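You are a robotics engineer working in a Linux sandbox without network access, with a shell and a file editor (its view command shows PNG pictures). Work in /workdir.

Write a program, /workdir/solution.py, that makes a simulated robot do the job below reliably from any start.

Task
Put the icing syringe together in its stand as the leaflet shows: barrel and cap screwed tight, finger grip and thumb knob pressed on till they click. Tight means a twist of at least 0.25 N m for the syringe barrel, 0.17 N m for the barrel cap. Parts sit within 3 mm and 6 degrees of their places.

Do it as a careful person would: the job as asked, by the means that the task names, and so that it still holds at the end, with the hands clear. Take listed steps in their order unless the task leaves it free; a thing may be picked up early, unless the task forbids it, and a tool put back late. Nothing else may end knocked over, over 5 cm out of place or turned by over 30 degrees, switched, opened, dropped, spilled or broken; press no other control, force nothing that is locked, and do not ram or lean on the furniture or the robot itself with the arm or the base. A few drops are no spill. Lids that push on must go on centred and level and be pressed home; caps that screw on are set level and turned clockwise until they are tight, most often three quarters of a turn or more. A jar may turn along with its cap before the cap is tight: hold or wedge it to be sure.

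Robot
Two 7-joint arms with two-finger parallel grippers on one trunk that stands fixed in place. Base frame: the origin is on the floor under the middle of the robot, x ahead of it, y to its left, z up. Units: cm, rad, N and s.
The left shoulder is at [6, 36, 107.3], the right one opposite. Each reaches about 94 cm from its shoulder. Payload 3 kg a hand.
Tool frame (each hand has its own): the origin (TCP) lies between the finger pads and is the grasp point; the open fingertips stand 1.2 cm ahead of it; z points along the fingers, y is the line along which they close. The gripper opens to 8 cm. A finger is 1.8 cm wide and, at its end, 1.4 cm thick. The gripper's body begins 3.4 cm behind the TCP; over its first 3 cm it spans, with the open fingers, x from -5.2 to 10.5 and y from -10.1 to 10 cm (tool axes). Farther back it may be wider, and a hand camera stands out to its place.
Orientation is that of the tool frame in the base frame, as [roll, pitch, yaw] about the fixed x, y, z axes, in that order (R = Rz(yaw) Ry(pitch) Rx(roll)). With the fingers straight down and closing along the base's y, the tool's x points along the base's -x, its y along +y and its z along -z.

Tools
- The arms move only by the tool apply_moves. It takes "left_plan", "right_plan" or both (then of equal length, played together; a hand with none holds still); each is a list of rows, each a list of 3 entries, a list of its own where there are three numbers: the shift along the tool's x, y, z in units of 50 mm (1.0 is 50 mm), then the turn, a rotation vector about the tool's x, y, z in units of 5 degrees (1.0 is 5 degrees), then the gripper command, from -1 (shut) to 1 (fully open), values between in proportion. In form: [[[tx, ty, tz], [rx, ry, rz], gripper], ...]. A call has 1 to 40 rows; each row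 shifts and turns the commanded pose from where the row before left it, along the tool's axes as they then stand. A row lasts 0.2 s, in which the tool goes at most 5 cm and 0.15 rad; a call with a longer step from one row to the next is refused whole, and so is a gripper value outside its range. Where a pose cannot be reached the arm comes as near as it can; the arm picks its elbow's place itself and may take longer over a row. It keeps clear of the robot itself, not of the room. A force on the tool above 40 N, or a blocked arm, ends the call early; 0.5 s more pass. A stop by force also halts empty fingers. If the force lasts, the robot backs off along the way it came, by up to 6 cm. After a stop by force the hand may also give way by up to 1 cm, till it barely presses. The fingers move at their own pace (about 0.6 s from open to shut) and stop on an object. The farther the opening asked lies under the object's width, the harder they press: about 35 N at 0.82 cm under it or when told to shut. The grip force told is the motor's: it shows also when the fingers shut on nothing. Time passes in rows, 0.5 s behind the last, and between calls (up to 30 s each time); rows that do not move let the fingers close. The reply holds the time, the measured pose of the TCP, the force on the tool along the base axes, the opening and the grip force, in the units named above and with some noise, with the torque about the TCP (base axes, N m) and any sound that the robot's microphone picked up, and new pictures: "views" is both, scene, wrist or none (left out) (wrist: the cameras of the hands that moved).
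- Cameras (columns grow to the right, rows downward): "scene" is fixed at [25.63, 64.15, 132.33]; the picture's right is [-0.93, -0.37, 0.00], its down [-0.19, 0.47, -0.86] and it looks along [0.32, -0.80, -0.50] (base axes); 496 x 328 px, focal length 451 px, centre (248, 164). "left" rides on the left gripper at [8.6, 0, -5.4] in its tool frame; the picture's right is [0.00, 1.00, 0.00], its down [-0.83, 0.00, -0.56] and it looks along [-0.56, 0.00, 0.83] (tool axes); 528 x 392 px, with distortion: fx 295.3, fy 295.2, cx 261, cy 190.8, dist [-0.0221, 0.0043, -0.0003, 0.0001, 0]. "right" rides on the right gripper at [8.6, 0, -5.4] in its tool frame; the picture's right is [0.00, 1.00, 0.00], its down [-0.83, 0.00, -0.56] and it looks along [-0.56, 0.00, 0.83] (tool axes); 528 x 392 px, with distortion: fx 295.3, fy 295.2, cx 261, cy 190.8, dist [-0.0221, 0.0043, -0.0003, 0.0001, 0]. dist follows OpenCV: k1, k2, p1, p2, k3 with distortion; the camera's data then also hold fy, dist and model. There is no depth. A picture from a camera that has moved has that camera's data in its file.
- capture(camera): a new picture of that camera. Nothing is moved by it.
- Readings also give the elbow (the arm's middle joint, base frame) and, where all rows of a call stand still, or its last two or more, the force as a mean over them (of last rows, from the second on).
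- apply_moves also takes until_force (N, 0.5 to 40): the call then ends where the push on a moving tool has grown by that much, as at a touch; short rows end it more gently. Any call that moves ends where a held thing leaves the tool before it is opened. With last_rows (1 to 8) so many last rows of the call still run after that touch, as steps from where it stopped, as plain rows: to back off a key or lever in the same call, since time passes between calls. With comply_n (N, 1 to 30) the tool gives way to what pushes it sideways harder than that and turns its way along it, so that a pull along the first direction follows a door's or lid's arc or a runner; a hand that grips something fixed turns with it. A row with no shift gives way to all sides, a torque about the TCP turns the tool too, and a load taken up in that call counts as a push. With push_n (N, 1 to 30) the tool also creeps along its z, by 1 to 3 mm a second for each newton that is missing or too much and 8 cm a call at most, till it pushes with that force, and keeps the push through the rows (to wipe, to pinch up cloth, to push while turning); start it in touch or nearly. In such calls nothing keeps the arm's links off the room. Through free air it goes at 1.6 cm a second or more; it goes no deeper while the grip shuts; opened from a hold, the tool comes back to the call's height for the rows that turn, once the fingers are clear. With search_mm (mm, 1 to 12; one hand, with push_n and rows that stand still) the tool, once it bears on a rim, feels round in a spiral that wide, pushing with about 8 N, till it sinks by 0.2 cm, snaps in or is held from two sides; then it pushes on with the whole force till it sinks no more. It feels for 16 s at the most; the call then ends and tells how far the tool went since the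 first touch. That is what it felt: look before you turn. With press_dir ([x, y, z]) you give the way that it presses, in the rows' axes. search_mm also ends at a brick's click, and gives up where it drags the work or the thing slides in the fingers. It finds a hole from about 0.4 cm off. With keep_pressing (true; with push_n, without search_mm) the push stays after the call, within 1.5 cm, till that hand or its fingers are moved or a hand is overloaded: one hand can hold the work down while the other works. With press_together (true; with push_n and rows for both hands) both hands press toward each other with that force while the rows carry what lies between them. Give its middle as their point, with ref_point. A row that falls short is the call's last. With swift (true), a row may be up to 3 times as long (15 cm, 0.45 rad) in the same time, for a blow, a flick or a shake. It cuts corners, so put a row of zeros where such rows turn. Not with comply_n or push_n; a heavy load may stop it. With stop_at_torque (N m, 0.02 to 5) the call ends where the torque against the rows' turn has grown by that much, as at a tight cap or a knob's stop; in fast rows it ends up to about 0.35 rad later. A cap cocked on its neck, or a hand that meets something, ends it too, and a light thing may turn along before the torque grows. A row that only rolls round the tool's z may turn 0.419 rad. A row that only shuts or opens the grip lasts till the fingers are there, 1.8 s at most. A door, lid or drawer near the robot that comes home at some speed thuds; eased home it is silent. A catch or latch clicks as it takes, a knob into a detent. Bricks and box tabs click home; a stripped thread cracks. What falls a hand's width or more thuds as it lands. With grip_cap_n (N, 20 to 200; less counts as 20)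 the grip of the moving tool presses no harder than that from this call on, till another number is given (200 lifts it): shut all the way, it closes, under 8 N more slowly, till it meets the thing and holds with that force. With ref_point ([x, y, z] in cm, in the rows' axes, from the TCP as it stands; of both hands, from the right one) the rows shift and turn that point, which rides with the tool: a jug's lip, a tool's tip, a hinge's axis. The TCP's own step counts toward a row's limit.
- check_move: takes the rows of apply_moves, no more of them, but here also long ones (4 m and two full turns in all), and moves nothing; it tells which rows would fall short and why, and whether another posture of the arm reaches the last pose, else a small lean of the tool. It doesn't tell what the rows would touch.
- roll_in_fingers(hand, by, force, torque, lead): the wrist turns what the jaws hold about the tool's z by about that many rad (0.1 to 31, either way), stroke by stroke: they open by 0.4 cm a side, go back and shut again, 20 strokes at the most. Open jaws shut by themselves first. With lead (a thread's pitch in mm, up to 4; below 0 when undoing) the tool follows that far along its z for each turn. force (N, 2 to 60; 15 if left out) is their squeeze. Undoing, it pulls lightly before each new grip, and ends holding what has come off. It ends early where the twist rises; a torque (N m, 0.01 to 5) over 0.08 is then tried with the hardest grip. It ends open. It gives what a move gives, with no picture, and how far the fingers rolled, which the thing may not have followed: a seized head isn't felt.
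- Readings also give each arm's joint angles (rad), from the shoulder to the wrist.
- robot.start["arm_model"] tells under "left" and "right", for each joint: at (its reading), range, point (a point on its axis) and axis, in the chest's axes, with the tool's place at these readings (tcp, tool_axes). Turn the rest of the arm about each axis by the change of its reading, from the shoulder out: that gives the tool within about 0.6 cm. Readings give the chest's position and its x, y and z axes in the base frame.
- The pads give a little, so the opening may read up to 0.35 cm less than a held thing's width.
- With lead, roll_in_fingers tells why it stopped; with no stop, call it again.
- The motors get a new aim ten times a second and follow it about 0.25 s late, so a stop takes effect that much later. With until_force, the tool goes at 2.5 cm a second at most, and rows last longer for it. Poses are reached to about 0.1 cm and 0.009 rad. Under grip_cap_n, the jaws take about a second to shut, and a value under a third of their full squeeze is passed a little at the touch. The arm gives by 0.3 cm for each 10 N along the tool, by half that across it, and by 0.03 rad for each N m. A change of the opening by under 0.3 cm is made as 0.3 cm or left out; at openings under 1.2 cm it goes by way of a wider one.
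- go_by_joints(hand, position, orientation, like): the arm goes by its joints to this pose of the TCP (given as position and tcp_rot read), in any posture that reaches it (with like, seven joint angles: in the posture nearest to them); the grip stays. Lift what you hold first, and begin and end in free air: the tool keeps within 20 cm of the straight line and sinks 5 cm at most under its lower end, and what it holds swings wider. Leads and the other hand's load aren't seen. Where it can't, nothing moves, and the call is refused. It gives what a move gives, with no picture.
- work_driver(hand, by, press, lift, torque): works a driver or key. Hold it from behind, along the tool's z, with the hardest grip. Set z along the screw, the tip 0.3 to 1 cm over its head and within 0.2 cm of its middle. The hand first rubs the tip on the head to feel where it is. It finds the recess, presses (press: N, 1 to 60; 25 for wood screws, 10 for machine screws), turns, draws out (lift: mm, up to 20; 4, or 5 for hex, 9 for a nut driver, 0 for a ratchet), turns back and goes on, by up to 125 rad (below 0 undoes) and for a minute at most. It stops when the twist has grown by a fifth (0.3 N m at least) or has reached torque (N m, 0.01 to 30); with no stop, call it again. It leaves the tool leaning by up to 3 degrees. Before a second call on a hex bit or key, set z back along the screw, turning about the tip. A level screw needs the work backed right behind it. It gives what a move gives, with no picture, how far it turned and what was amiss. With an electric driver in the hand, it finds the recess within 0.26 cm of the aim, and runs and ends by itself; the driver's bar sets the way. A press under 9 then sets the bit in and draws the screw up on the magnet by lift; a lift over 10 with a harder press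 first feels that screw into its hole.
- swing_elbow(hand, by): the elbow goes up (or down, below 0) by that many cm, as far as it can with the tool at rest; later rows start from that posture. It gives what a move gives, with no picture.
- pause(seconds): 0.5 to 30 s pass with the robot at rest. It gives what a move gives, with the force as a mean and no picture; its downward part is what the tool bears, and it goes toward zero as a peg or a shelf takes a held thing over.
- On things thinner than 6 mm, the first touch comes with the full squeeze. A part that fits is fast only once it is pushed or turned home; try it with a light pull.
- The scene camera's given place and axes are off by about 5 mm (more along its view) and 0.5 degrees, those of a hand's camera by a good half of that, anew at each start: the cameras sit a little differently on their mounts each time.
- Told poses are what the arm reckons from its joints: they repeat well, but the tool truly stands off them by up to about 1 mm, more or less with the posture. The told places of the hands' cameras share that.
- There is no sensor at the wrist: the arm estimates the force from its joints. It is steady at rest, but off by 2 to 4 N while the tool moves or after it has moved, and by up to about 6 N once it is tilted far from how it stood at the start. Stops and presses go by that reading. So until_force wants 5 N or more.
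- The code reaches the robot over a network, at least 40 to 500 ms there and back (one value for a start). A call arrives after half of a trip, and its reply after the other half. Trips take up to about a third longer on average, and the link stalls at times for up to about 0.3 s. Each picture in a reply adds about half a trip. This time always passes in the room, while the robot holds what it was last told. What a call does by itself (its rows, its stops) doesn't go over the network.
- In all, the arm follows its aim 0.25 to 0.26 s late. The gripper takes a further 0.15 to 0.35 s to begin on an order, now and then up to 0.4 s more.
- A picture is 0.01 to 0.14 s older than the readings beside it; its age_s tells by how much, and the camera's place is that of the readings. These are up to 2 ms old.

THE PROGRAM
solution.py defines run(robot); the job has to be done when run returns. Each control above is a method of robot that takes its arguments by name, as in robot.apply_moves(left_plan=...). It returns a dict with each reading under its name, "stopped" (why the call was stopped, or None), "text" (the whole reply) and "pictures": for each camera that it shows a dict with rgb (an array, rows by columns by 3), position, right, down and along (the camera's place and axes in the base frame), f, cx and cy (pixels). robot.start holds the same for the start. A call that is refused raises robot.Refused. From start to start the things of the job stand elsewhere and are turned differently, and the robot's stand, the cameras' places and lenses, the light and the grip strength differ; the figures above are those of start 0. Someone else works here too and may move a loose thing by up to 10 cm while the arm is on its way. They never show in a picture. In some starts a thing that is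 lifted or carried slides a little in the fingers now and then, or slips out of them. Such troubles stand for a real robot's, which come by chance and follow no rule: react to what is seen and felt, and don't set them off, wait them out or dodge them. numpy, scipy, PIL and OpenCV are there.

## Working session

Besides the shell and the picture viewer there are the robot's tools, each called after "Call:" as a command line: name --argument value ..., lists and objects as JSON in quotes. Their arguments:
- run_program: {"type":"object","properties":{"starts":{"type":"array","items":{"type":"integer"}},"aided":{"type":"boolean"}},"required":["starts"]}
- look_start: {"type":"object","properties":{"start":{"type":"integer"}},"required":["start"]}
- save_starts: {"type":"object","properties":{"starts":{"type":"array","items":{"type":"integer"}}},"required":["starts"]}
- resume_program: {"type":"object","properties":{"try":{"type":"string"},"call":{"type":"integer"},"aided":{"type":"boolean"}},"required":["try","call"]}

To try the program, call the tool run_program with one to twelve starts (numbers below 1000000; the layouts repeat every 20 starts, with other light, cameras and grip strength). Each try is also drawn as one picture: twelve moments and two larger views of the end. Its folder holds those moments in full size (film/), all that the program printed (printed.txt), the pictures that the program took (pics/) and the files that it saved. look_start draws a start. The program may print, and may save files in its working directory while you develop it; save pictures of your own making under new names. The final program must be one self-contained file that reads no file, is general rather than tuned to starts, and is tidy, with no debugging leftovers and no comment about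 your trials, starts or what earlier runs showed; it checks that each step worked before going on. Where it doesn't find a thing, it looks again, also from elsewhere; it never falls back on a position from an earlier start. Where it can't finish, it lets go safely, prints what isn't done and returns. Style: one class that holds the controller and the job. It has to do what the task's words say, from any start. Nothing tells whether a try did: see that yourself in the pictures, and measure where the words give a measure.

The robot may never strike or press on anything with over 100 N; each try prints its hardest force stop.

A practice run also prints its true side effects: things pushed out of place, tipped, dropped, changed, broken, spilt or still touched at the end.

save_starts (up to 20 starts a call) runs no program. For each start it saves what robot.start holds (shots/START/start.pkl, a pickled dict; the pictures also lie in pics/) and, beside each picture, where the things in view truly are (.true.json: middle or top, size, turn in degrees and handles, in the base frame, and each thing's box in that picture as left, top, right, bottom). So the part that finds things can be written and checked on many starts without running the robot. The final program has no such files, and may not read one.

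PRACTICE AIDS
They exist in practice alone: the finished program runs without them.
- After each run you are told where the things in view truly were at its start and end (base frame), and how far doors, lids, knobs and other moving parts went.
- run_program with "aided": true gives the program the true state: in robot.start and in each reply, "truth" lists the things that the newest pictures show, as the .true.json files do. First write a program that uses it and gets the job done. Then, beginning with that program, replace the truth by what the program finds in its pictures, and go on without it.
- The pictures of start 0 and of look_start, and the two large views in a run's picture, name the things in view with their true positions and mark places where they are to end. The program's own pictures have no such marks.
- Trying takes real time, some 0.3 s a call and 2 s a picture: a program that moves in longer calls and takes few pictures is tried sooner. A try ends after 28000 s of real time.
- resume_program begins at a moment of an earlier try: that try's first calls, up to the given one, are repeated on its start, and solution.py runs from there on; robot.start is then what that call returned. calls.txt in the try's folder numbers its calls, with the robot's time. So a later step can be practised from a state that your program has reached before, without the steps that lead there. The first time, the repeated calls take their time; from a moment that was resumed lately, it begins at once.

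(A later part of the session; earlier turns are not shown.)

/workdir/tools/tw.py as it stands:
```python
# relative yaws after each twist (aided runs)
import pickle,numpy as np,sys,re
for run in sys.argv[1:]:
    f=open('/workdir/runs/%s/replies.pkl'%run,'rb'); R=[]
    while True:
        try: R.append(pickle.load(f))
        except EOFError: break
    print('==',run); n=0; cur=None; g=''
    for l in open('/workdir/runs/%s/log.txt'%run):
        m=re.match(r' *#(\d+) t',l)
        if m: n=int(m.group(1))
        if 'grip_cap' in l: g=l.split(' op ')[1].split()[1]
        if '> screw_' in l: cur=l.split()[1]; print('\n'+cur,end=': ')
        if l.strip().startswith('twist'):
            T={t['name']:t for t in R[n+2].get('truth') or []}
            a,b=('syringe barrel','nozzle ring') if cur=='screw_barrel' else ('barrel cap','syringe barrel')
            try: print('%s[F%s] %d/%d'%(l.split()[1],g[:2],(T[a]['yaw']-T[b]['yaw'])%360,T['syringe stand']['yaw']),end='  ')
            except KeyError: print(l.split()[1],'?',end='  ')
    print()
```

```bash
cd /workdir; sed -n 420,900p src/5_job.py; cat dev/wrap.py
```

```text
        poses = rests @ np.linalg.inv(hold)
        cost = self.rate(hand, poses, hand_cloud(width + FINGER_GAP), self.maps([name]))
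        cost += np.repeat([extra for _, extra in spots], len(axes))
        for i in np.argsort(cost)[:8]:
            if not brushes(poses[[i]], width + FINGER_GAP, make_thing(name, rests[i]))[0]:
                return rests[i], cost[i]
        return None, np.inf

    def direct_grasp(self, name, grasps):
        """The best of these grasps that serves to put the part in, if any."""
        best, least = None, np.inf
        for grasp in sorted(grasps, key=lambda grasp: grasp.cost + grasp.slant / 15):
            cost = grasp.cost + grasp.slant / 15
            if grasp.kind == 0 and grasp.slant <= PARTS[name].slant + 1 and cost < least:
                cost += self.seat_spin(name, grasp.hand, grasp.hold, grasp.width)[1]
                best, least = (grasp, cost) if cost < least else (best, least)
        return best

    def relay_grasp(self, name, grasps, tilts):
        """The best of these grasps that serves to set the part down again, at the first of the tilts that can be had."""
        best, least, spots = None, np.inf, self.free_spots(name)
        for tilt in tilts if spots else ():
            for grasp in grasps[:12]:
                if grasp.cost < least:
                    cost = grasp.cost + self.rest_pose(name, grasp.hand, grasp.hold, grasp.width, tilt, spots)[1]
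                    best, least = (altered(grasp, rest=tilt), cost) if cost < least else (best, least)
            if best:
                return best

    def plan_grasp(self, name):
        """The grasp to take: one to put the part in with, or else one to set it down in a better pose."""
        for tight in (False, True):
            kinds = {}
            for grasp in self.grasps(name, tight):
                kinds.setdefault((grasp.hand, grasp.kind, round(heading(grasp.hold[::2, 2]) / 15)), grasp)
            grasps = list(kinds.values())
            best = self.direct_grasp(name, grasps) or self.relay_grasp(name, grasps, (64, 90) if name == 'nozzle' else (0, 15, 90))
            if best:
                return best
        raise RuntimeError(f'there is no way to grasp the {name}')

    def pick(self, name):
        """Takes a part up; returns the tilt at which it has to be set down first, or None."""
        for _ in range(5):
            for needed in ('stand', name):
                if needed not in self.things:
                    self.find(needed)
            plan, thing = self.plan_grasp(name), self.things[name]
            self.use(plan.hand)
            self.openings[self.hand] = min(plan.opening, 8.0)
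            if self.track(name, self.look_twice(raised(thing.pose @ plan.approach, 8), middle_of(thing))):
                goal = self.things[name].pose @ plan.approach
                if clearance(goal[None], self.cloud(), self.maps([name], [0]))[0]:
                    break
        else:
            raise RuntimeError(f'the {name} is not where it seemed to be')
        self.settle(raised(goal, 2.5))
        self.descend(goal, 7)
        if np.linalg.norm((self.tool() - goal)[:3, 3]) > 0.3:
            raise RuntimeError(f'the fingers met something on their way to the {name}')
        self.close_on(plan.width, PARTS[name].squeeze, PARTS[name].shut)
        miss = (np.linalg.inv(goal) @ self.tool())[:3, 3] * (1, 0, 1)
        self.load = Record(name=name, width=plan.width, hold=frame(-miss) @ plan.hold)
        self.carried.add(name)
        del self.things[name]
        self.rise(3)
        return plan.rest

    def set_down(self, tilt):
        """Sets the load down on a free spot of the table."""
        load, spots = self.load, self.free_spots(self.load.name)
        rest, cost = self.rest_pose(load.name, self.hand, load.hold, load.width, tilt, spots) if spots else (None, np.inf)
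        if cost == np.inf:
            raise RuntimeError(f'there is no place to set the {load.name} down')
        self.check_hold(self.look_twice(raised(rest, 3) @ np.linalg.inv(load.hold), rest[:3, 3]))
        self.settle(raised(rest, 1) @ np.linalg.inv(load.hold))
        self.descend(raised(rest, -0.5) @ np.linalg.inv(load.hold), 5)
        self.set_opening(load.width + FINGER_GAP)
        self.things[load.name] = make_thing(load.name, rest, TUMBLED if tilt % 90 else RESTING)
        self.rise(6)

    def lay_aside(self):
        self.set_down(64 if self.load.name == 'nozzle' else 0)

    # ------------------------------------------------------------ putting parts in

    def stack_shape(self):
        """The stand with the parts that are in it."""
        return shape(SOLIDS['stand'] + [apply(place, solid) for name, place in self.seated.items() for solid in SOLIDS[name]])

    def note_seated(self, name, spin):
        self.things.pop(name, None)
        self.seated[name] = frame(PARTS[name].seat * Z, turn(Z, spin))
        self.things['stand'].shape = self.stack_shape()

    def unseat(self, name):
        del self.seated[name]
        self.things['stand'].shape = self.stack_shape()

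    def rod_tip(self, views):
        """Where the plunger's tip is; its rod may lean a little."""
        rod = make_thing('rod', self.seat_pose('knob', 0) @ frame(0.95 * Z), (0.2, 0.2, 0.1, 1, 1, 1))
        fit([rod], views, (), (6, 4, 2.5, 1.5, 1))
        return rod.pose[:2, 3]

    def insert(self, name):
        """Brings the held part over the stand and lowers it till it bears."""
        spec, load = PARTS[name], self.load
        for _ in range(4):
            if 'stand' not in self.things:
                self.find('stand')
            if not self.load:
                raise RuntimeError('the stand was moved')
            spin, cost = self.seat_spin(name, self.hand, load.hold, load.width)
            if cost == np.inf:
                self.lay_aside()
                raise RuntimeError(f'this hand cannot put the {name} in')
            over = raised(self.seat_pose(name, spin), spec.mouth - spec.seat + (4.2 if name == 'nozzle' else 2.5))
            views = self.look_twice(over @ np.linalg.inv(load.hold), over[:3, 3])
            self.check_hold(views)
            if self.track('stand', views):
                break
        else:
            raise RuntimeError('the stand is not where it seemed to be')
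        seat = self.seat_pose(name, spin)
        if name in ('cap', 'knob'):
            seat[:2, 3] = self.rod_tip(views)
        goal = seat @ np.linalg.inv(load.hold)
        self.settle(raised(goal, spec.mouth - spec.seat + 0.6))
        self.descend(raised(goal, -0.4 - spec.touch / 15), spec.touch)
        if self.height_over_seat() > spec.short and self.failures:
            self.push(self.rolls(0, 4), 10, search_mm=3)
            self.descend(raised(self.tool(), -self.height_over_seat() - 0.5), spec.touch)
        if self.height_over_seat() > spec.short:
            raise RuntimeError(f'the {name} did not go in')
        if name == 'barrel':  # it has to press the seal in before its thread takes
            self.push(self.rolls(0, 12), 27)
        if name in SNAPPED:
            self.press_home(name)
        self.note_seated(name, spin)

    def height_over_seat(self):
        return (self.tool() @ self.load.hold)[2, 3] - TABLE - PARTS[self.load.name].seat

    def press_home(self, name):
        """Presses on till the part clicks."""
        for force in (28, 34):
            self.descend(raised(self.tool(), -0.6 - force / 15), force)
            if 'snap' in self.now['text']:
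                return self.fastened.add(name)

    def press_with_tips(self, name):
        """Presses a part that sits too high with the fingertips, one on each side of the stand's axis."""
        self.openings[self.hand] = 2.3 if name == 'seal' else 1.3
        self.look_at_stand()
        top = apply(self.seat_pose(name, 0), (1.2 + {'seal': 1.9, 'grip': 1.15}.get(name, SHAPES[name].skin[:, 2].max())) * Z)
        yaws = heading(self.seat_pose(name, 0)[:3, 0]) + heading(self.seated[name][:3, 0]) + np.arange(0, 360, LOOKS[name][1] or 30)
        poses = pointing_down(top + 2 * Z, yaws)
        pose = self.cheapest(poses, self.rate(self.hand, poses, self.cloud(), self.maps(['stand'])))
        self.travel(raised(pose, 5))
        self.settle(pose)
        self.descend(raised(pose, -2.3), 8)
        self.press_home(name)
        self.rise(7)

    def mount(self, name):
        """Fetches a part and puts it in its place, setting it down on the way where it needs a new grasp."""
        for _ in range(5):
            if name not in self.things and not self.load:
                self.find(name)
            if name in self.things and self.is_home(self.things[name], PARTS[name].play):
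                return self.note_seated(name, heading(self.things[name].pose[:3, 0]) - heading(self.seat_pose(name, 0)[:3, 0]))
            rest = None if self.load else self.pick(name)
            if rest is None:
                return self.insert(name)
            self.set_down(rest)
        raise RuntimeError(f'the {name} could not be brought upright')

    # ------------------------------------------------------------ screwing

    def steady_twist(self):
        self.now = self.robot.pause(seconds=0.5)
        return self.reading('wrist_torque')[2]

    def twist(self, rows, width, push):
        """Turns what the fingers hold while pressing the stand onto the table, and lets go.
        Returns the twist that it bore, against the reading with open fingers."""
        self.push(self.rolls(0, 5), push)
        self.push(rows(), push)
        if self.now['stopped']:
            raise RuntimeError('the turn was stopped')
        loaded = self.steady_twist()
        self.set_opening(width + FINGER_GAP)
        return loaded - self.steady_twist()

    def stroke(self, name, axis, degrees, push):
        """One clockwise stroke of the wrist on a part that stands on its thread; returns the twist at its end."""
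        spec, arm = PARTS[name], self.arms[self.hand]
        height, behind, width = spec.holds[0]
        if not self.load:
            ahead, back = wrist_room(arm, self.reading('joint angles')) - 25
            if ahead < degrees:
                back = min(back, max(degrees, 120) - ahead)
                self.send(self.rolls(-back, int(back / 22) + 1))
            lift = spec.seat + height + behind + PITCH * max(0, THREAD - self.turned[name]) / 360
            self.settle(pointing_down((*axis, TABLE + lift), heading(-self.tool()[:3, 0])))
            self.close_on(width, spec.squeeze)
        degrees = min(degrees, wrist_room(arm, self.reading('joint angles'))[0] - 25)
        twist = self.twist(lambda: self.rolls(degrees, int(degrees / (15 if degrees > 45 else 5)) + 1), width, push)
        self.turned[name] += degrees
        if twist < 0.12:  # a part that turns freely draws the fingers to its axis; one that they slip on does not
            axis[:] = self.tool()[:2, 3]
        return twist

    def reach_over(self, name):
        """Brings the open fingers down round a part that stands on its thread."""
        spec = PARTS[name]
        height, behind, width = spec.holds[0]
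        self.openings[self.hand] = width + FINGER_GAP
        self.look_at_stand()
        goal = pointing_down(apply(self.seat_pose(name, 0), (height + behind + 0.8) * Z), heading(-self.tool()[:3, 0]))
        self.settle(raised(goal, 3.5))
        self.descend(goal, 7)
        if self.now['stopped']:
            raise RuntimeError(f'the fingers met something on their way to the {name}')

    def screw_barrel(self):
        if not self.load:
            self.reach_over('barrel')
        axis, firm = self.tool()[:2, 3], 0
        while firm < 2:
            if self.turned['barrel'] > 1.6 * THREAD:
                self.unseat('barrel')
                raise RuntimeError('the barrel does not get tight')
            left = THREAD - 15 - self.turned['barrel']
            degrees, push = (min(left, 270), 14) if left > 20 and not firm else (18 if firm else 25, 18)
            firm += self.stroke('barrel', axis, degrees, push) > (0.27 if firm else 0.32)
        self.rise(8)

    def screw_cap(self):
        """The boss slips in the fingers before the cap is tight, so the last bit is done by the rim, with the hand aslant."""
        if self.turned['cap'] < THREAD + 30:
            if not self.load:
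                self.reach_over('cap')
            axis = self.tool()[:2, 3]
            while self.turned['cap'] < THREAD + 30:
                self.stroke('cap', axis, max(40, min(THREAD + 40 - self.turned['cap'], 270)), 7)
            self.rise(7)
        height, behind, width = PARTS['cap'].holds[1]
        self.openings[self.hand] = width + FINGER_GAP
        self.look_at_stand()
        middle = apply(self.seat_pose('cap', 0), height * Z)
        yaws, tilts = np.array(list(product(range(0, 360, 15), (-60, -70, 60, 70)))).T
        poses, cloud, maps = pointing_down(middle, yaws, tilts) @ frame(-0.3 * Z), self.cloud(), self.maps(['stand'])
        cost = self.rate(self.hand, poses, cloud, maps) + self.rate(self.hand, spun(poses, middle, -20), cloud, maps)
        cost[brushes(poses, width + FINGER_GAP, self.things['stand'])] = np.inf
        start, firm = self.cheapest(poses, cost), 0
        self.travel(raised(start, 8))
        self.settle(raised(start, 2))
        self.descend(start, 7)
        while firm < 2:
            if self.turned['cap'] > THREAD + 400:
                self.turned['cap'] = 0
                raise RuntimeError('the cap does not get tight')
            self.settle(start)
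            self.close_on(width, 24)
            twist = self.twist(lambda: self.rows(np.array([spun(self.tool(), middle, -a) for a in range(3, 16, 3)])), width, 12)
            firm, self.turned['cap'] = firm + (twist > 0.24), self.turned['cap'] + 15
        self.rise(8)

    # ------------------------------------------------------------ checking

    def is_home(self, thing, above):
        """Whether a measured part stands on the stand's axis, upright, and no higher than this over its seat."""
        if 'stand' not in self.things:
            return False
        seat = aligned(self.seat_pose(thing.name, 0), thing.pose, 60 if thing.name == 'ring' else 0)
        shift, swing = difference(thing, seat)
        if thing.name == 'seal':  # it may hang askew on the nozzle, so its highest point counts
            return np.linalg.norm(shift[:2]) < 0.6 and shift[2] + swing / 30 < above and swing < 40
        return np.linalg.norm(shift[:2]) < 0.35 and shift[2] < above and swing < 7

    def confirm(self, name):
        """Looks whether the newest part is home. If it is not, it counts as loose again, and its true place is noted."""
        views, spec = self.look_at_stand(), PARTS[name]
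        place = self.seated[name]
        self.unseat(name)
        thing, known = make_thing(name, self.things['stand'].pose @ place, TUMBLED), self.others(name)
        fit([thing], views, known, (3, 2, 1.5, 1, 0.8))
        if thing.match < 1.15 * SURE and name not in self.fastened:
            rival = search_stand(name, views, known, self.seat_pose(name, 0), min(spec.mouth - spec.seat, 3) + 1.6)
            thing = rival if rival.match > thing.match + 0.08 and rival.score > FAIR else thing
        if name in self.fastened or thing.match > 0.8 * FAIR and self.is_home(thing, spec.short + 0.2):
            self.note_seated(name, heading(place[:3, 0]))
            return self.is_home(thing, spec.play)
        if thing.match > FAIR:
            self.things[name] = thing
        raise RuntimeError(f'the {name} is not in its place')

    # ------------------------------------------------------------ the whole

    def assemble(self, name):
        if name not in self.seated:
            self.mount(name)
            if name in self.turned:
                self.turned[name] = 0
        if name in self.turned and name not in self.fastened:
            self.screw_barrel() if name == 'barrel' else self.screw_cap()
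            self.fastened.add(name)
        if self.load:
            self.set_opening(self.load.width + FINGER_GAP)
            self.rise(7)
        if not self.confirm(name) and name not in self.fastened:
            self.press_with_tips(name)
            if not self.confirm(name) and name not in self.fastened:
                raise RuntimeError(f'the {name} sits too high')

    def draw_back(self):
        """Gets the hand clear after a failure; a part that is already in the stand is let go."""
        if self.load.name in self.seated if self.load else self.reading('gripper_force') > 4:
            self.set_opening(self.reading('opening') + FINGER_GAP)
        lift = np.clip(108 - self.tool()[2, 3], 0, 2 if self.load else 7)
        self.send(self.rows(self.line(self.tool(), raised(self.tool(), lift), 1)))

    def attempt(self, step, *arguments):
        """Does a step; after a failure it draws back and tries again, a little differently."""
        for self.failures in range(8):
            try:
                if self.failures:
                    self.draw_back()
                return step(*arguments)
            except (RuntimeError, self.robot.Refused) as error:
                trouble = error
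        raise RuntimeError(trouble)

    def withdraw(self):
        if self.load:
            self.lay_aside()
        self.park()

    def run(self):
        left = list(PARTS)
        try:
            self.attempt(self.survey)
            while left:
                self.attempt(self.assemble, left[0])
                left.pop(0)
        except RuntimeError as error:
            print(f'Not done: {", ".join(left)}; {error}.')
        try:
            self.attempt(self.withdraw)
        except RuntimeError as error:
            print(f'Not done: parking the hand; {error}.')


def run(robot):
    SyringeJob(robot).run()

# ======== development only: logging ========
import time as _time, pickle as _pickle, traceback as _tb, sys as _sys
_log=open('log.txt','w'); _depth=[0]; _rec=open('replies.pkl','wb')
_NAME={'stand':'syringe stand','ring':'nozzle ring','nozzle':'star nozzle','seal':'silicone seal','barrel':'syringe barrel','plunger':'syringe plunger','cap':'barrel cap','grip':'finger grip','knob':'thumb knob','holder':'nozzle holder'}
def _p(*a): print(' '*_depth[0]+' '.join(str(x) for x in a),file=_log,flush=True)
def _r(v,n=2): return np.round(np.array(v,float),n).tolist()
class _Robot:
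    def __init__(s,r): s.r=r; s.start=r.start; s.Refused=r.Refused; s.truth={}; s.n=0; s.pics=0; s.t=0; s.keep(r.start)
    def keep(s,rep):
        for t in rep.get('truth') or []: s.truth[t['name']]=t
        s.t=rep.get('time',s.t)
        _pickle.dump({k:({c:{a:b for a,b in p.items() if a!='rgb'} for c,p in v.items()} if k=='pictures' else v) for k,v in rep.items()},_rec); _rec.flush()
    def __getattr__(s,name):
        def call(**k):
            s.n+=1
            try: rep=getattr(s.r,name)(**k)
            except s.Refused as e: _p('REFUSED',name,e); _pickle.dump(str(e),_rec); raise
            s.keep(rep)
            if name=='capture': s.pics+=1; _p('#%d picture %d'%(s.n,s.pics))
            elif name=='check_move':
                if 'fall short' in rep['text']: _p('#%d check'%s.n,rep['text'][rep['text'].find('('):][:120].replace('\n',' '))
            elif name=='apply_moves':
                h='left' if 'left_plan' in k else 'right'; o={a:b for a,b in k.items() if 'plan' not in a and a!='press_dir'}
                heard=[l for l in rep['text'].split('\n') if l.startswith('heard') or 'search' in l.lower()]
                if o or rep['stopped'] or heard: _p('#%d t%.0f'%(s.n,rep['time']),o,rep[h+'_position'],'F',rep[h+'_wrist_force'],'op',rep[h+'_opening'],rep[h+'_gripper_force'],(rep['stopped'] or '').replace('the force on the tool changed by as much as was asked; the commanded pose now li','touch~').split('~')[0][:120],heard or '')
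            return rep
        return call
def _desc(job,t):
    o='%s at %s tilt %.1f yaw %.1f m %.2f sh %.2f'%(t.name,_r(middle_of(t)),angle(t.pose[:3,2],Z),heading(t.pose[:3,0]),t.match,t.shown)
    tr=job.robot.truth.get(_NAME.get(t.name))
    if tr: o+=' | true %s t%d y%d'%(tr['centre'],tr['tilt'],tr['yaw'])
    return o
def _wrap(name):
    f=getattr(SyringeJob,name)
    def g(job,*a,**k):
        args=[x for x in a if isinstance(x,(str,int,float))]; t0=_time.process_time()
        loud=name in('survey','mount','pick','insert','set_down','screw_barrel','screw_cap','find','draw_back','press_with_tips','confirm','reach_over')
        if loud: _p('>',name,*args,'t%.0f cpu%.0f #%d'%(job.robot.t,t0,job.robot.n),job.hand); _depth[0]+=1
        old=job.load.hold if job.load else None
        try: out=f(job,*a,**k)
        except Exception as e:
            if not getattr(e,'told',0):
                e.told=1; _p('!!',name,repr(e))
                if not isinstance(e,RuntimeError): _p(_tb.format_exc())
            raise
        finally:
            if loud: _depth[0]-=1
        dt='(%.1fs)'%(_time.process_time()-t0)
        if name in('track','search'): _p(name,out,_desc(job,job.things[a[0]]) if a[0] in job.things else a[0],dt)
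        elif name=='plan_grasp': _p('plan',out.hand,'kind',out.kind,'slant %.0f'%out.slant,'op %.1f'%out.opening,'cost %.1f'%out.cost,'rest',out.rest,dt)
        elif name=='check_hold':
            d=job.load.hold@np.linalg.inv(old); m=SHAPES[job.load.name].middle
            _p('hold change',_r(apply(job.load.hold,m)-apply(old,m)),_r(np.degrees(log(d[:3,:3])),1),'m0 %.2f max %.2f'%(_last[-20],max(_last[-20:])),_desc(job,make_thing(job.load.name,job.tool()@job.load.hold)))
        elif name=='is_home':
            if a[0].name in job.carried and 'stand' in job.things: _p('is_home',out,_r(difference(a[0],job.seat_pose(a[0].name,0))[0]),_desc(job,a[0]))
        elif name in('twist','rod_tip','height_over_seat'): _p(name,_r(out),job.turned if name=='twist' else '')
        elif name=='survey':
            for h,c in job.cameras.items(): _p(h,_r(c.mount[:3,3]),_r(np.degrees(log(c.mount[:3,:3]))))
        elif name=='assemble':
            tr=job.robot.truth.get(_NAME[a[0]]); _p('mounted',a[0],tr and (tr['centre'],tr['tilt'],tr['foot_top_z']))
        return out
    setattr(SyringeJob,name,g)
_last=[]; _fit=fit
def fit(things,*a,**k):
    _fit(things,*a,**k); _last.append(things[0].match)
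for _n in [n for n in vars(SyringeJob) if n[0]!='_' and callable(getattr(SyringeJob,n))]: _wrap(_n)
_run=run
def run(robot):
    r=_Robot(robot)
    try: _run(r)
    except Exception as e: print('CRASH',repr(e)); _p('CRASH',_tb.format_exc())
    _p('END t%.0f cpu%.0f pics %d'%(r.t,_time.process_time(),r.pics))
```

```bash
cd /workdir; ls runs | tail -12; cat tools/replay.py; cat tools/lg.sh; cat tools/ed.py; for r in runs/023_*; do echo == $r; grep -e '!!' -e CRASH -e END $r/log.txt; done
```

```text
021_start5
021_start6
022_start0
022_start10
022_start5
022_start6
023_start0
023_start102
023_start107
023_start109
023_start114
023_start6
import sys,pickle,glob,re; sys.path[:0]=['/workdir/tools']
exec(''.join(open(f).read() for f in sorted(glob.glob('/workdir/src/[1-9]_*.py'))))
from mont import mont
def load(run):
    """list of (picture dict, last reading, truth)"""
    d=glob.glob('/workdir/runs/'+run)[0]; f=open(d+'/replies.pkl','rb'); out=[None]; files=sorted(glob.glob(d+'/pics/*.png')); files=[x for x in files if not x.split('/')[-1].startswith('000')]
    rd=None; first=True
    while True:
        try: r=pickle.load(f)
        except EOFError: break
        if isinstance(r,str): continue
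        if 'left_position' in r: rd=r
        if r.get('pictures') and not first:
            for c,p in r['pictures'].items():
                p['rgb']=cv2.imread(files[len(out)-1])[...,::-1].copy(); out.append(Record(pic=p,cam=c,rd=rd,truth={t['name']:t for t in r.get('truth') or []}))
        first=False
    cams={h:Record(mount=np.eye(4),wood=None) for h in SIDE}
    for l in open(d+'/log.txt'):
        m=re.match(r'(left|right) (\[.*?\]) (\[.*?\])',l)
        if m: cams[m[1]].mount=frame(eval(m[2]),exp(np.radians(eval(m[3]))))
    V=[None]
    for s in out[1:]:
        h=s.cam; v=make_view(s.pic,cams[h],s.rd[h+'_opening'],frame(s.rd[h+'_position'],Rotation.from_euler('xyz',s.rd[h+'_tcp_rot']).as_matrix())); v.truth=s.truth; v.hand=h; V.append(v)
    for h,c in cams.items(): c.wood=wood_chroma([v for v in V[1:9] if v.hand==h] or V[1:3])
    return V
def draw(v,things,crop=None,scale=2):
    im=cv2.resize(v.rgb,None,fx=scale,fy=scale,interpolation=cv2.INTER_CUBIC)
    for t in things:
        i,_=outline(t,v,())
        for p in project(v,apply(t.pose,t.shape.at[i])): cv2.circle(im,tuple(((p+.5)*scale-.5).round().astype(int)),1,(0,255,0),-1)
    return im if crop is None else im[crop[1]*scale:crop[3]*scale,crop[0]*scale:crop[2]*scale]
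# sh tools/lg.sh run from-pattern [lines]
grep -v -e picture /workdir/runs/$1/log.txt | uniq | sed -n "/$2/,\$p" | head -${3:-60} | sed -e "s/stopped in row [0-9]* ([a-z]* hand): //" -e "s/'until_force'/uf/" -e "s/ sh [01]\.[0-9]*//" -e "s/np.float64(\([0-9]*\)\.[0-9]*)/\1/g" -e "s/ ([0-9.]*s)//" -e "s/, / /g" | cut -c1-170
G,V,F,A,J,W=['/workdir/'+x for x in('src/1_geometry.py','src/2_vision.py','src/3_finding.py','src/4_arm.py','src/5_job.py','dev/wrap.py')]
def sub(f,a,b,n=1):
    s=open(f).read(); assert s.count(a)>=1,(f,a); assert n==0 or s.count(a)==1,('many',f,a); open(f,'w').write(s.replace(a,b))
def between(f,a,b,new):
    s=open(f).read(); i=s.index(a); j=s.index(b,i+1); open(f,'w').write(s[:i]+new+s[j:])
== runs/023_start0
 !! screw_cap RuntimeError('the cap does not get tight')
  !! insert RuntimeError('the grip did not go in')
END t995 cpu55 pics 76
== runs/023_start102
  !! insert RuntimeError('the nozzle did not go in')
END t682 cpu53 pics 74
== runs/023_start107
  !! insert RuntimeError('the ring did not go in')
  !! insert RuntimeError('this hand cannot put the nozzle in')
  !! close_on RuntimeError('the fingers did not close on the part')
  !! insert RuntimeError('the grip did not go in')
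END t752 cpu61 pics 82
== runs/023_start109
  !! insert RuntimeError('the ring did not go in')
!! assemble RuntimeError('the nozzle sits too high')
!! assemble RuntimeError('the nozzle sits too high')
!! assemble RuntimeError('the nozzle sits too high')
!! assemble RuntimeError('the nozzle sits too high')
  !! send RuntimeError('the seal slipped out of the fingers')
  !! close_on RuntimeError('the fingers did not close on the part')
  !! close_on RuntimeError('the fingers did not close on the part')
  !! close_on RuntimeError('the fingers did not close on the part')
  !! close_on RuntimeError('the fingers did not close on the part')
  !! close_on RuntimeError('the fingers did not close on the part')
  !! insert RuntimeError('the cap did not go in')
END t1418 cpu90 pics 124
== runs/023_start114
  !! travel RuntimeError('there is no clear way for the arm')
  !! travel RuntimeError('there is no clear way for the arm')
  !! travel RuntimeError('there is no clear way for the arm')
  !! travel RuntimeError('there is no clear way for the arm')
  !! travel RuntimeError('there is no clear way for the arm')
  !! travel RuntimeError('there is no clear way for the arm')
  !! travel RuntimeError('there is no clear way for the arm')
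  !! travel RuntimeError('there is no clear way for the arm')
!! attempt RuntimeError(RuntimeError('there is no clear way for the arm'))
END t136 cpu49 pics 22
== runs/023_start6
  !! insert RuntimeError('the ring did not go in')
  !! close_on RuntimeError('the fingers did not close on the part')
  !! close_on RuntimeError('the fingers did not close on the part')
  !! send RuntimeError('the plunger slipped out of the fingers')
  !! travel RuntimeError('there is no clear way for the arm')
  !! travel RuntimeError('there is no clear way for the arm')
END t701 cpu62 pics 83
```

```bash
cd /workdir; for s in 107 109 6; do echo == $s; sh tools/lg.sh 023_start$s "> mount ring" 36; done
```

```text
== 107
> mount ring t64 cpu30 #48 left
 > pick ring t64 cpu30 #48 left
  plan right kind 0 slant 0 op 6.2 cost 1.2 rest None
  track True ring at [39.36 18.14 75.11] tilt 0.0 yaw 86.8 m 0.67 | true [39.4 18.3 75.1] t0 y147
  #58 t100 {uf: 7} [39.39 18.12 76.45] F [3.1 0.0 0.5] op 6.2 0.0  
  #59 t102 {'grip_cap_n': 30} [39.38 18.11 76.44] F [3.1 -0.1 0.5] op 4.95 26.6  
 > insert ring t103 cpu30 #60 right
  hold change [0.0 0.0 0.0] [0.0 0.0 0.0] m0 0.44 max 0.44 ring at [49.99 6.76 84.08] tilt 0.1 yaw 88.8 m 1.00 | true [50.1 6.9 84.1] t0 y149
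  track True stand at [50.0 6.8 77.32] tilt 0.0 yaw 88.8 m 0.57 | true [50.0 6.9 77.2] t0 y-91
  #69 t114 {uf: 8} [49.98 6.81 82.65] F [2.2 -0.8 0.3] op 4.95 25.9 touch 
  height_over_seat 0.67 
  !! insert RuntimeError('the ring did not go in')
> draw_back t114 cpu31 #69 right
> mount ring t116 cpu31 #70 right
 > insert ring t116 cpu31 #70 right
  hold change [0.0 0.0 0.0] [0.0 0.0 0.0] m0 0.45 max 0.45 ring at [50.01 6.83 86.99] tilt 0.3 yaw 89.1 m 1.00 | true [50.1 7.0 87.0] t0 y149
  track True stand at [49.96 6.79 77.29] tilt 0.1 yaw 89.1 m 0.58 | true [50.0 6.9 77.2] t0 y-91
  #78 t127 {uf: 8} [49.95 6.79 82.05] F [1.4 -1.2 -0.9] op 4.95 26.0 touch 
  height_over_seat 0.07 
> confirm ring t130 cpu32 #80 right
 track True stand at [49.99 6.8 77.89] tilt 0.1 yaw 89.1 m 0.63 | true [50.0 6.9 77.2] t0 y-91
 is_home True [0.01 -0.0 0.04] ring at [50.01 6.79 80.69] tilt 0.7 yaw 89.1 m 0.73 | true [50.1 6.9 80.7] t0 y149
mounted ring ([50.1 6.9 80.7] 0 [79.6 81.7])
> mount nozzle t134 cpu33 #86 right
 > pick nozzle t134 cpu33 #86 right
  plan left kind 0 slant 73 op 3.0 cost 5.5 rest None
  search False nozzle at [54.33 15.44 75.68] tilt 63.7 yaw 7.4 m 0.46 | true [54.4 15.6 75.7] t63 y115
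  track True nozzle at [54.33 15.44 75.68] tilt 63.7 yaw 4.2 m 0.46 | true [54.4 15.6 75.7] t63 y115
  #96 t153 {uf: 7} [54.32 13.39 77.6] F [-1.0 -0.8 2.3] op 2.95 0.0  
  #97 t155 {'grip_cap_n': 25} [54.31 13.39 77.51] F [-0.4 -0.6 1.5] op 2.08 25.9  
 > insert nozzle t156 cpu36 #98 left
  > set_down 64 t156 cpu37 #98 left
   hold change [0.0 0.0 0.0] [-0.0 0.0 -0.0] m0 0.35 max 0.35 nozzle at [49.94 -7.01 78.71] tilt 63.8 yaw 41.5 m 1.00 | true [50.1 -6.9 78.6] t63 y122
   #106 t165 {uf: 5} [51.61 -8.34 77.48] F [-1.1 -0.9 0.4] op 2.05 25.6 touch 
  !! insert RuntimeError('this hand cannot put the nozzle in')
> draw_back t168 cpu37 #108 left
== 109
> mount ring t76 cpu30 #48 left
 > pick ring t76 cpu30 #48 left
  plan left kind 0 slant 0 op 6.2 cost 0.5 rest None
  track True ring at [41.84 11.74 75.32] tilt 0.0 yaw 125.9 m 0.63 | true [41.8 11.7 75.1] t0 y126
  #56 t109 {uf: 7} [41.83 11.73 76.68] F [0.9 0.2 0.8] op 6.19 0.1  
  #57 t110 {'grip_cap_n': 30} [41.81 11.73 76.69] F [0.8 0.2 1.0] op 4.94 27.5  
 > insert ring t112 cpu31 #58 left
  hold change [0.0 0.0 0.0] [0.0 0.0 0.0] m0 0.33 max 0.33 ring at [56.69 -1.0 87.18] tilt 0.2 yaw 153.7 m 1.00 | true [56.7 -1.0 86.9] t0 y154
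  search False stand at [56.64 -1.04 77.56] tilt 0.0 yaw 93.7 m 0.47 | true [56.6 -1.1 77.2] t0 y-86
  track True stand at [56.64 -1.04 77.56] tilt 0.0 yaw 93.7 m 0.47 | true [56.6 -1.1 77.2] t0 y-86
  #67 t126 {uf: 8} [56.63 -1.07 82.83] F [0.2 0.4 -0.3] op 4.94 27.1 touch 
  height_over_seat 0.81 
  !! insert RuntimeError('the ring did not go in')
> draw_back t126 cpu32 #67 left
> mount ring t127 cpu32 #68 left
 > insert ring t127 cpu32 #68 left
  hold change [0.0 0.0 0.0] [0.0 0.0 0.0] m0 0.44 max 0.44 ring at [56.71 -0.98 86.99] tilt 0.3 yaw -146.4 m 1.00 | true [56.7 -1.0 86.8] t0 y-146
  track True stand at [56.59 -1.02 77.56] tilt 0.0 yaw 93.8 m 0.51 | true [56.6 -1.1 77.2] t0 y-86
  #77 t139 {uf: 8} [56.62 -1.05 82.29] F [1.0 -0.4 0.9] op 4.94 27.6 touch 
  height_over_seat 0.27 
> confirm ring t142 cpu33 #79 left
 search False stand at [56.6 -1.06 78.14] tilt 0.2 yaw 93.8 m 0.47 | true [56.6 -1.1 77.2] t0 y-86
 track True stand at [56.6 -1.06 78.14] tilt 0.2 yaw 93.8 m 0.47 | true [56.6 -1.1 77.2] t0 y-86
 is_home True [0.03 -0.03 0.28] ring at [56.63 -1.1 80.93] tilt 0.3 yaw -146.1 m 0.51 | true [56.7 -1.1 80.7] t0 y-146
mounted ring ([56.7 -1.1 80.7] 0 [79.6 81.7])
> mount nozzle t148 cpu36 #85 left
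 > pick nozzle t148 cpu36 #85 left
  plan right kind 0 slant 50 op 3.0 cost 5.9 rest None
  track True nozzle at [70.6 22.9 77.14] tilt 0.0 yaw 2.4 m 0.60 | true [70.7 22.8 76.8] t0 y171
  #97 t178 {uf: 7} [69.98 22.9 79.99] F [-0.6 0.7 2.3] op 2.98 0.1  
  #98 t180 {'grip_cap_n': 25} [70.0 22.9 80.0] F [-0.8 0.8 2.4] op 2.09 22.8  
 > insert nozzle t181 cpu38 #99 right
  hold change [0.16 -0.04 -0.17] [-0.2 0.2 -0.2] m0 0.34 max 0.34 nozzle at [56.57 -0.94 90.25] tilt 0.1 yaw 3.7 m 1.00 | true [56.7 -1.0 89.8] t0 y172
  search False stand at [56.58 -0.91 78.25] tilt 0.1 yaw 92.1 m 0.47 | true [56.6 -1.1 77.2] t0 y-86
  track True stand at [56.58 -0.91 78.25] tilt 0.1 yaw 92.1 m 0.47 | true [56.6 -1.1 77.2] t0 y-86
  #107 t200 {uf: 6} [56.08 -0.98 83.23] F [-0.1 0.3 2.6] op 2.06 22.5 touch 
== 6
> mount ring t60 cpu28 #48 left
 > pick ring t60 cpu28 #48 left
  plan left kind 0 slant 0 op 6.2 cost 0.2 rest None
  track True ring at [39.15 2.23 75.05] tilt 0.0 yaw 76.5 m 0.60 | true [39.2 2.2 75.1] t0 y-164
  #56 t87 {uf: 7} [39.15 2.25 76.42] F [0.1 0.7 0.6] op 6.19 0.1  
  #57 t88 {'grip_cap_n': 30} [39.08 2.19 76.4] F [0.6 1.1 0.0] op 4.94 26.6  
 > insert ring t90 cpu29 #58 left
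  hold change [0.0 0.0 0.0] [0.0 0.0 0.0] m0 0.40 max 0.40 ring at [52.43 -4.03 84.09] tilt 0.2 yaw 92.4 m 1.00 | true [52.5 -4.0 83.5] t1 y-148
  track True stand at [52.37 -4.08 77.3] tilt 0.1 yaw 92.9 m 0.56 | true [52.4 -4.1 77.2] t0 y-87
  #66 t99 {uf: 8} [52.31 -4.08 82.65] F [1.0 1.3 0.3] op 4.92 25.3 touch 
  height_over_seat 0.65 
  !! insert RuntimeError('the ring did not go in')
> draw_back t99 cpu30 #66 left
> mount ring t100 cpu30 #67 left
 > insert ring t100 cpu30 #67 left
  hold change [-0.06 0.02 0.63] [0.0 0.2 -0.1] m0 0.18 max 0.58 ring at [52.48 -4.09 83.44] tilt 0.0 yaw 33.2 m 1.00 | true [52.5 -4.1 83.4] t0 y153
  track True stand at [52.36 -4.07 77.27] tilt 0.0 yaw 92.7 m 0.56 | true [52.4 -4.1 77.2] t0 y-87
  #75 t108 {uf: 8} [52.28 -4.03 82.63] F [0.0 2.2 1.2] op 4.92 25.0 touch 
  height_over_seat -0.0 
> confirm ring t111 cpu31 #77 left
 track True stand at [52.36 -4.09 77.87] tilt 0.0 yaw 92.4 m 0.64 | true [52.4 -4.1 77.2] t0 y-87
 is_home True [-0.02 0.0 0.03] ring at [52.34 -4.09 80.68] tilt 0.2 yaw 32.2 m 0.66 | true [52.4 -4.1 80.7] t0 y152
mounted ring ([52.4 -4.1 80.7] 0 [79.6 81.7])
> mount nozzle t116 cpu31 #83 left
 > pick nozzle t116 cpu31 #83 left
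  plan right kind 0 slant 0 op 3.3 cost 1.1 rest None
  track True nozzle at [44.01 26.53 76.91] tilt 0.0 yaw -13.6 m 0.75 | true [44.0 26.4 76.8] t0 y112
  #94 t133 {uf: 7} [44.03 26.58 80.02] F [0.5 -0.2 1.3] op 3.26 0.0  
  #95 t135 {'grip_cap_n': 25} [44.02 26.59 80.03] F [0.7 0.0 1.3] op 0.0 35.4  
  !! close_on RuntimeError('the fingers did not close on the part')
> draw_back t137 cpu32 #96 right
> mount nozzle t139 cpu32 #97 right
 > pick nozzle t139 cpu32 #97 right
  plan right kind 0 slant 0 op 3.3 cost 1.2 rest None
  search True nozzle at [53.17 27.24 75.96] tilt 69.9 yaw -77.3 m 0.38 | true [52.9 26.7 75.7] t63 y105
  track False nozzle at [53.17 27.24 75.96] tilt 69.9 yaw -63.6 m 0.38 | true [52.9 26.7 75.7] t63 y105
```

```bash
cd /workdir; sh tools/lg.sh 023_start109 "> screw_cap" 70; python tools/tw.py 023_start109
```

```text
> screw_cap t1020 cpu84 #562 right
 #563 t1022 {'push_n': 7} [56.96 -1.1 93.91] F [-0.5 2.1 6.9] op 1.87 40.0  
 #564 t1026 {'push_n': 7} [56.92 -1.15 93.75] F [-0.3 0.3 6.3] op 1.87 40.3  
 twist 0.02 {'barrel': 980 'cap': 0}
 #570 t1036 {'grip_cap_n': 200} [56.98 -1.15 93.62] F [0.1 1.8 1.7] op 1.87 40.0  
 #571 t1038 {'push_n': 7} [57.01 -1.12 93.6] F [-1.1 1.9 7.4] op 1.87 40.1  
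 #572 t1043 {'push_n': 7} [56.95 -1.16 93.39] F [-0.2 1.1 5.4] op 1.87 40.3  
 twist 0.05 {'barrel': 980 'cap': 192}
 #578 t1054 {'grip_cap_n': 200} [56.99 -1.16 93.4] F [0.0 1.7 1.9] op 1.9 39.8  
 #579 t1056 {'push_n': 7} [56.99 -1.15 93.39] F [-0.8 2.3 7.5] op 1.87 39.9  
 #580 t1060 {'push_n': 7} [56.94 -1.13 93.22] F [-1.5 1.5 6.2] op 1.87 39.9  
 twist 0.02 {'barrel': 980 'cap': 450}
 #587 t1073 {'grip_cap_n': 200} [56.9 -1.17 93.14] F [0.6 1.2 2.2] op 1.87 39.9  
 #588 t1075 {'push_n': 7} [56.92 -1.14 93.14] F [-0.6 0.1 6.3] op 1.87 40.4  
 #589 t1079 {'push_n': 7} [56.93 -1.17 92.95] F [-0.4 1.0 6.2] op 1.9 39.8  
 twist 0.13 {'barrel': 980 'cap': 707}
 #596 t1090 {'grip_cap_n': 200} [56.93 -1.12 92.97] F [0.5 0.0 1.8] op 1.87 39.8  
 #597 t1092 {'push_n': 7} [56.93 -1.07 92.96] F [-0.4 -0.5 5.9] op 1.87 39.9  
 #598 t1094 {'push_n': 7} [56.93 -1.08 92.84] F [0.9 0.8 4.6] op 1.9 40.2  
 twist 0.21 {'barrel': 980 'cap': 928}
 track True stand at [56.78 -1.06 85.24] tilt 0.2 yaw 85.5 m 0.60 | true [56.7 -1.1 77.2] t0 y-93
 #612 t1118 {uf: 7} [56.7 -0.76 90.63] F [-0.8 1.1 3.6] op 6.19 0.0  
 #616 t1124 {'grip_cap_n': 24} [56.68 -0.84 90.61] F [-0.5 1.0 1.2] op 4.94 23.9  
 #617 t1126 {'push_n': 12} [56.69 -0.83 90.61] F [-3.0 -0.7 10.9] op 4.94 24.0  
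 #618 t1129 {'push_n': 12} [56.78 -0.7 90.42] F [0.8 1.9 8.8] op 4.82 22.2  
 twist 0.02 {'barrel': 980 'cap': 968}
 #624 t1139 {'grip_cap_n': 24} [56.71 -0.84 90.65] F [-0.6 0.8 3.4] op 4.94 20.6  
 #625 t1141 {'push_n': 12} [56.71 -0.83 90.64] F [-2.3 -0.6 11.4] op 4.94 20.6  
 #626 t1144 {'push_n': 12} [56.74 -0.67 90.44] F [0.3 3.1 9.3] op 4.82 22.8  
 twist 0.05 {'barrel': 980 'cap': 983}
 #633 t1155 {'grip_cap_n': 24} [56.68 -0.83 90.58] F [0.4 0.9 1.8] op 4.94 23.6  
 #634 t1157 {'push_n': 12} [56.7 -0.82 90.57] F [-1.8 -0.7 11.6] op 4.94 23.8  
 #635 t1160 {'push_n': 12} [56.77 -0.74 90.38] F [-1.7 4.1 10.9] op 4.8 22.6  
 twist 0.0 {'barrel': 980 'cap': 998}
 #642 t1171 {'grip_cap_n': 24} [56.69 -0.87 90.62] F [0.2 1.4 1.7] op 4.94 21.0  
 #643 t1173 {'push_n': 12} [56.7 -0.85 90.62] F [-2.1 -0.2 11.4] op 4.94 21.0  
 #644 t1176 {'push_n': 12} [56.77 -0.77 90.38] F [-1.2 2.1 7.9] op 4.82 23.3  
 twist 0.03 {'barrel': 980 'cap': 1013}
 #650 t1186 {'grip_cap_n': 24} [56.71 -0.78 90.54] F [-0.4 2.9 1.7] op 4.94 23.8  
 #651 t1188 {'push_n': 12} [56.72 -0.76 90.54] F [-2.8 1.0 11.6] op 4.94 23.4  
 #652 t1190 {'push_n': 12} [56.81 -0.66 90.37] F [-1.7 3.3 8.5] op 4.82 22.4  
 twist 0.07 {'barrel': 980 'cap': 1028}
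 #659 t1201 {'grip_cap_n': 24} [56.65 -0.82 90.55] F [-0.2 1.9 1.2] op 4.94 23.3  
 #660 t1203 {'push_n': 12} [56.7 -0.79 90.53] F [-2.5 0.0 11.2] op 4.94 23.3  
 #661 t1205 {'push_n': 12} [56.77 -0.61 90.38] F [-0.3 4.3 9.2] op 4.85 20.0  
 twist 0.03 {'barrel': 980 'cap': 1043}
 #667 t1215 {'grip_cap_n': 24} [56.71 -0.81 90.6] F [-0.2 0.6 2.0] op 4.92 23.1  
 #668 t1217 {'push_n': 12} [56.72 -0.79 90.59] F [-2.9 -1.3 14.2] op 4.92 23.1  
 #669 t1219 {'push_n': 12} [56.86 -0.76 90.48] F [-2.8 0.0 10.6] op 4.92 22.9  
 twist 0.13 {'barrel': 980 'cap': 1058}
 #675 t1230 {'grip_cap_n': 24} [56.71 -0.78 90.65] F [-0.5 1.2 0.6] op 4.92 21.0  
 #676 t1231 {'push_n': 12} [56.74 -0.76 90.65] F [-3.4 -0.9 12.7] op 4.92 21.7  
 #677 t1234 {'push_n': 12} [56.86 -0.79 90.47] F [-1.6 0.2 9.5] op 4.9 23.5  
 twist 0.21 {'barrel': 980 'cap': 1073}
 #683 t1244 {'grip_cap_n': 24} [56.74 -0.79 90.61] F [-0.8 3.2 3.3] op 4.92 21.5  
 #684 t1246 {'push_n': 12} [56.74 -0.77 90.6] F [-3.1 1.5 12.9] op 4.92 21.5  
 #685 t1249 {'push_n': 12} [56.83 -0.64 90.43] F [-2.6 1.4 8.9] op 4.87 22.6  
 twist 0.06 {'barrel': 980 'cap': 1088}
 #691 t1259 {'grip_cap_n': 24} [56.7 -0.82 90.57] F [-0.2 1.6 2.5] op 4.92 21.9  
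 #692 t1261 {'push_n': 12} [56.72 -0.81 90.56] F [-2.4 0.2 12.4] op 4.92 22.1  
 #693 t1263 {'push_n': 12} [56.81 -0.76 90.46] F [-4.3 0.5 11.9] op 4.92 20.9  
 twist 0.19 {'barrel': 980 'cap': 1103}
 #700 t1274 {'grip_cap_n': 24} [56.75 -0.75 90.63] F [-0.3 1.3 2.5] op 4.92 21.0  
 #701 t1276 {'push_n': 12} [56.75 -0.74 90.62] F [-2.5 -0.4 12.4] op 4.92 21.4  
 #702 t1278 {'push_n': 12} [56.83 -0.74 90.52] F [-2.6 -1.1 12.0] op 4.92 23.9  
 twist 0.25 {'barrel': 980 'cap': 1118}
 #708 t1288 {'grip_cap_n': 24} [56.69 -0.8 90.6] F [1.0 1.6 1.7] op 4.92 23.1  
 #709 t1290 {'push_n': 12} [56.71 -0.77 90.58] F [-0.5 1.9 10.7] op 4.92 23.8  
 #710 t1292 {'push_n': 12} [56.81 -0.6 90.4] F [-1.9 3.2 10.3] op 4.92 22.9  
 twist 0.16 {'barrel': 980 'cap': 1133}
== 023_start109

screw_barrel: 0.02[F32] 197/-86  0.05[F32] 309/-86  0.07[F32] 58/-86  0.1[F31] 234/-86  -0.01[F32] 208/-86  0.2[F31] 194/-86  0.57[F31] 191/-87  0.24[F32] 191/-87  0.63[F32] 189/-93  
screw_cap: 0.02[F40] 150/-93  0.05[F40] 254/-93  0.02[F39] 357/-93  0.13[F39] 160/-93  0.21[F39] 160/-93  0.02[F23] 160/-93  0.05[F20] 160/-93  0.0[F23] 159/-93  0.03[F21] 160/-93  0.07[F23] 160/-94  0.03[F23] 160/-94  0.13[F23] 160/-95  0.21[F21] 160/-95  0.06[F21] 160/-96  0.19[F21] 160/-96  0.25[F21] 160/-96  0.16[F23] 160/-97  0.26[F23] 160/-97  
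```

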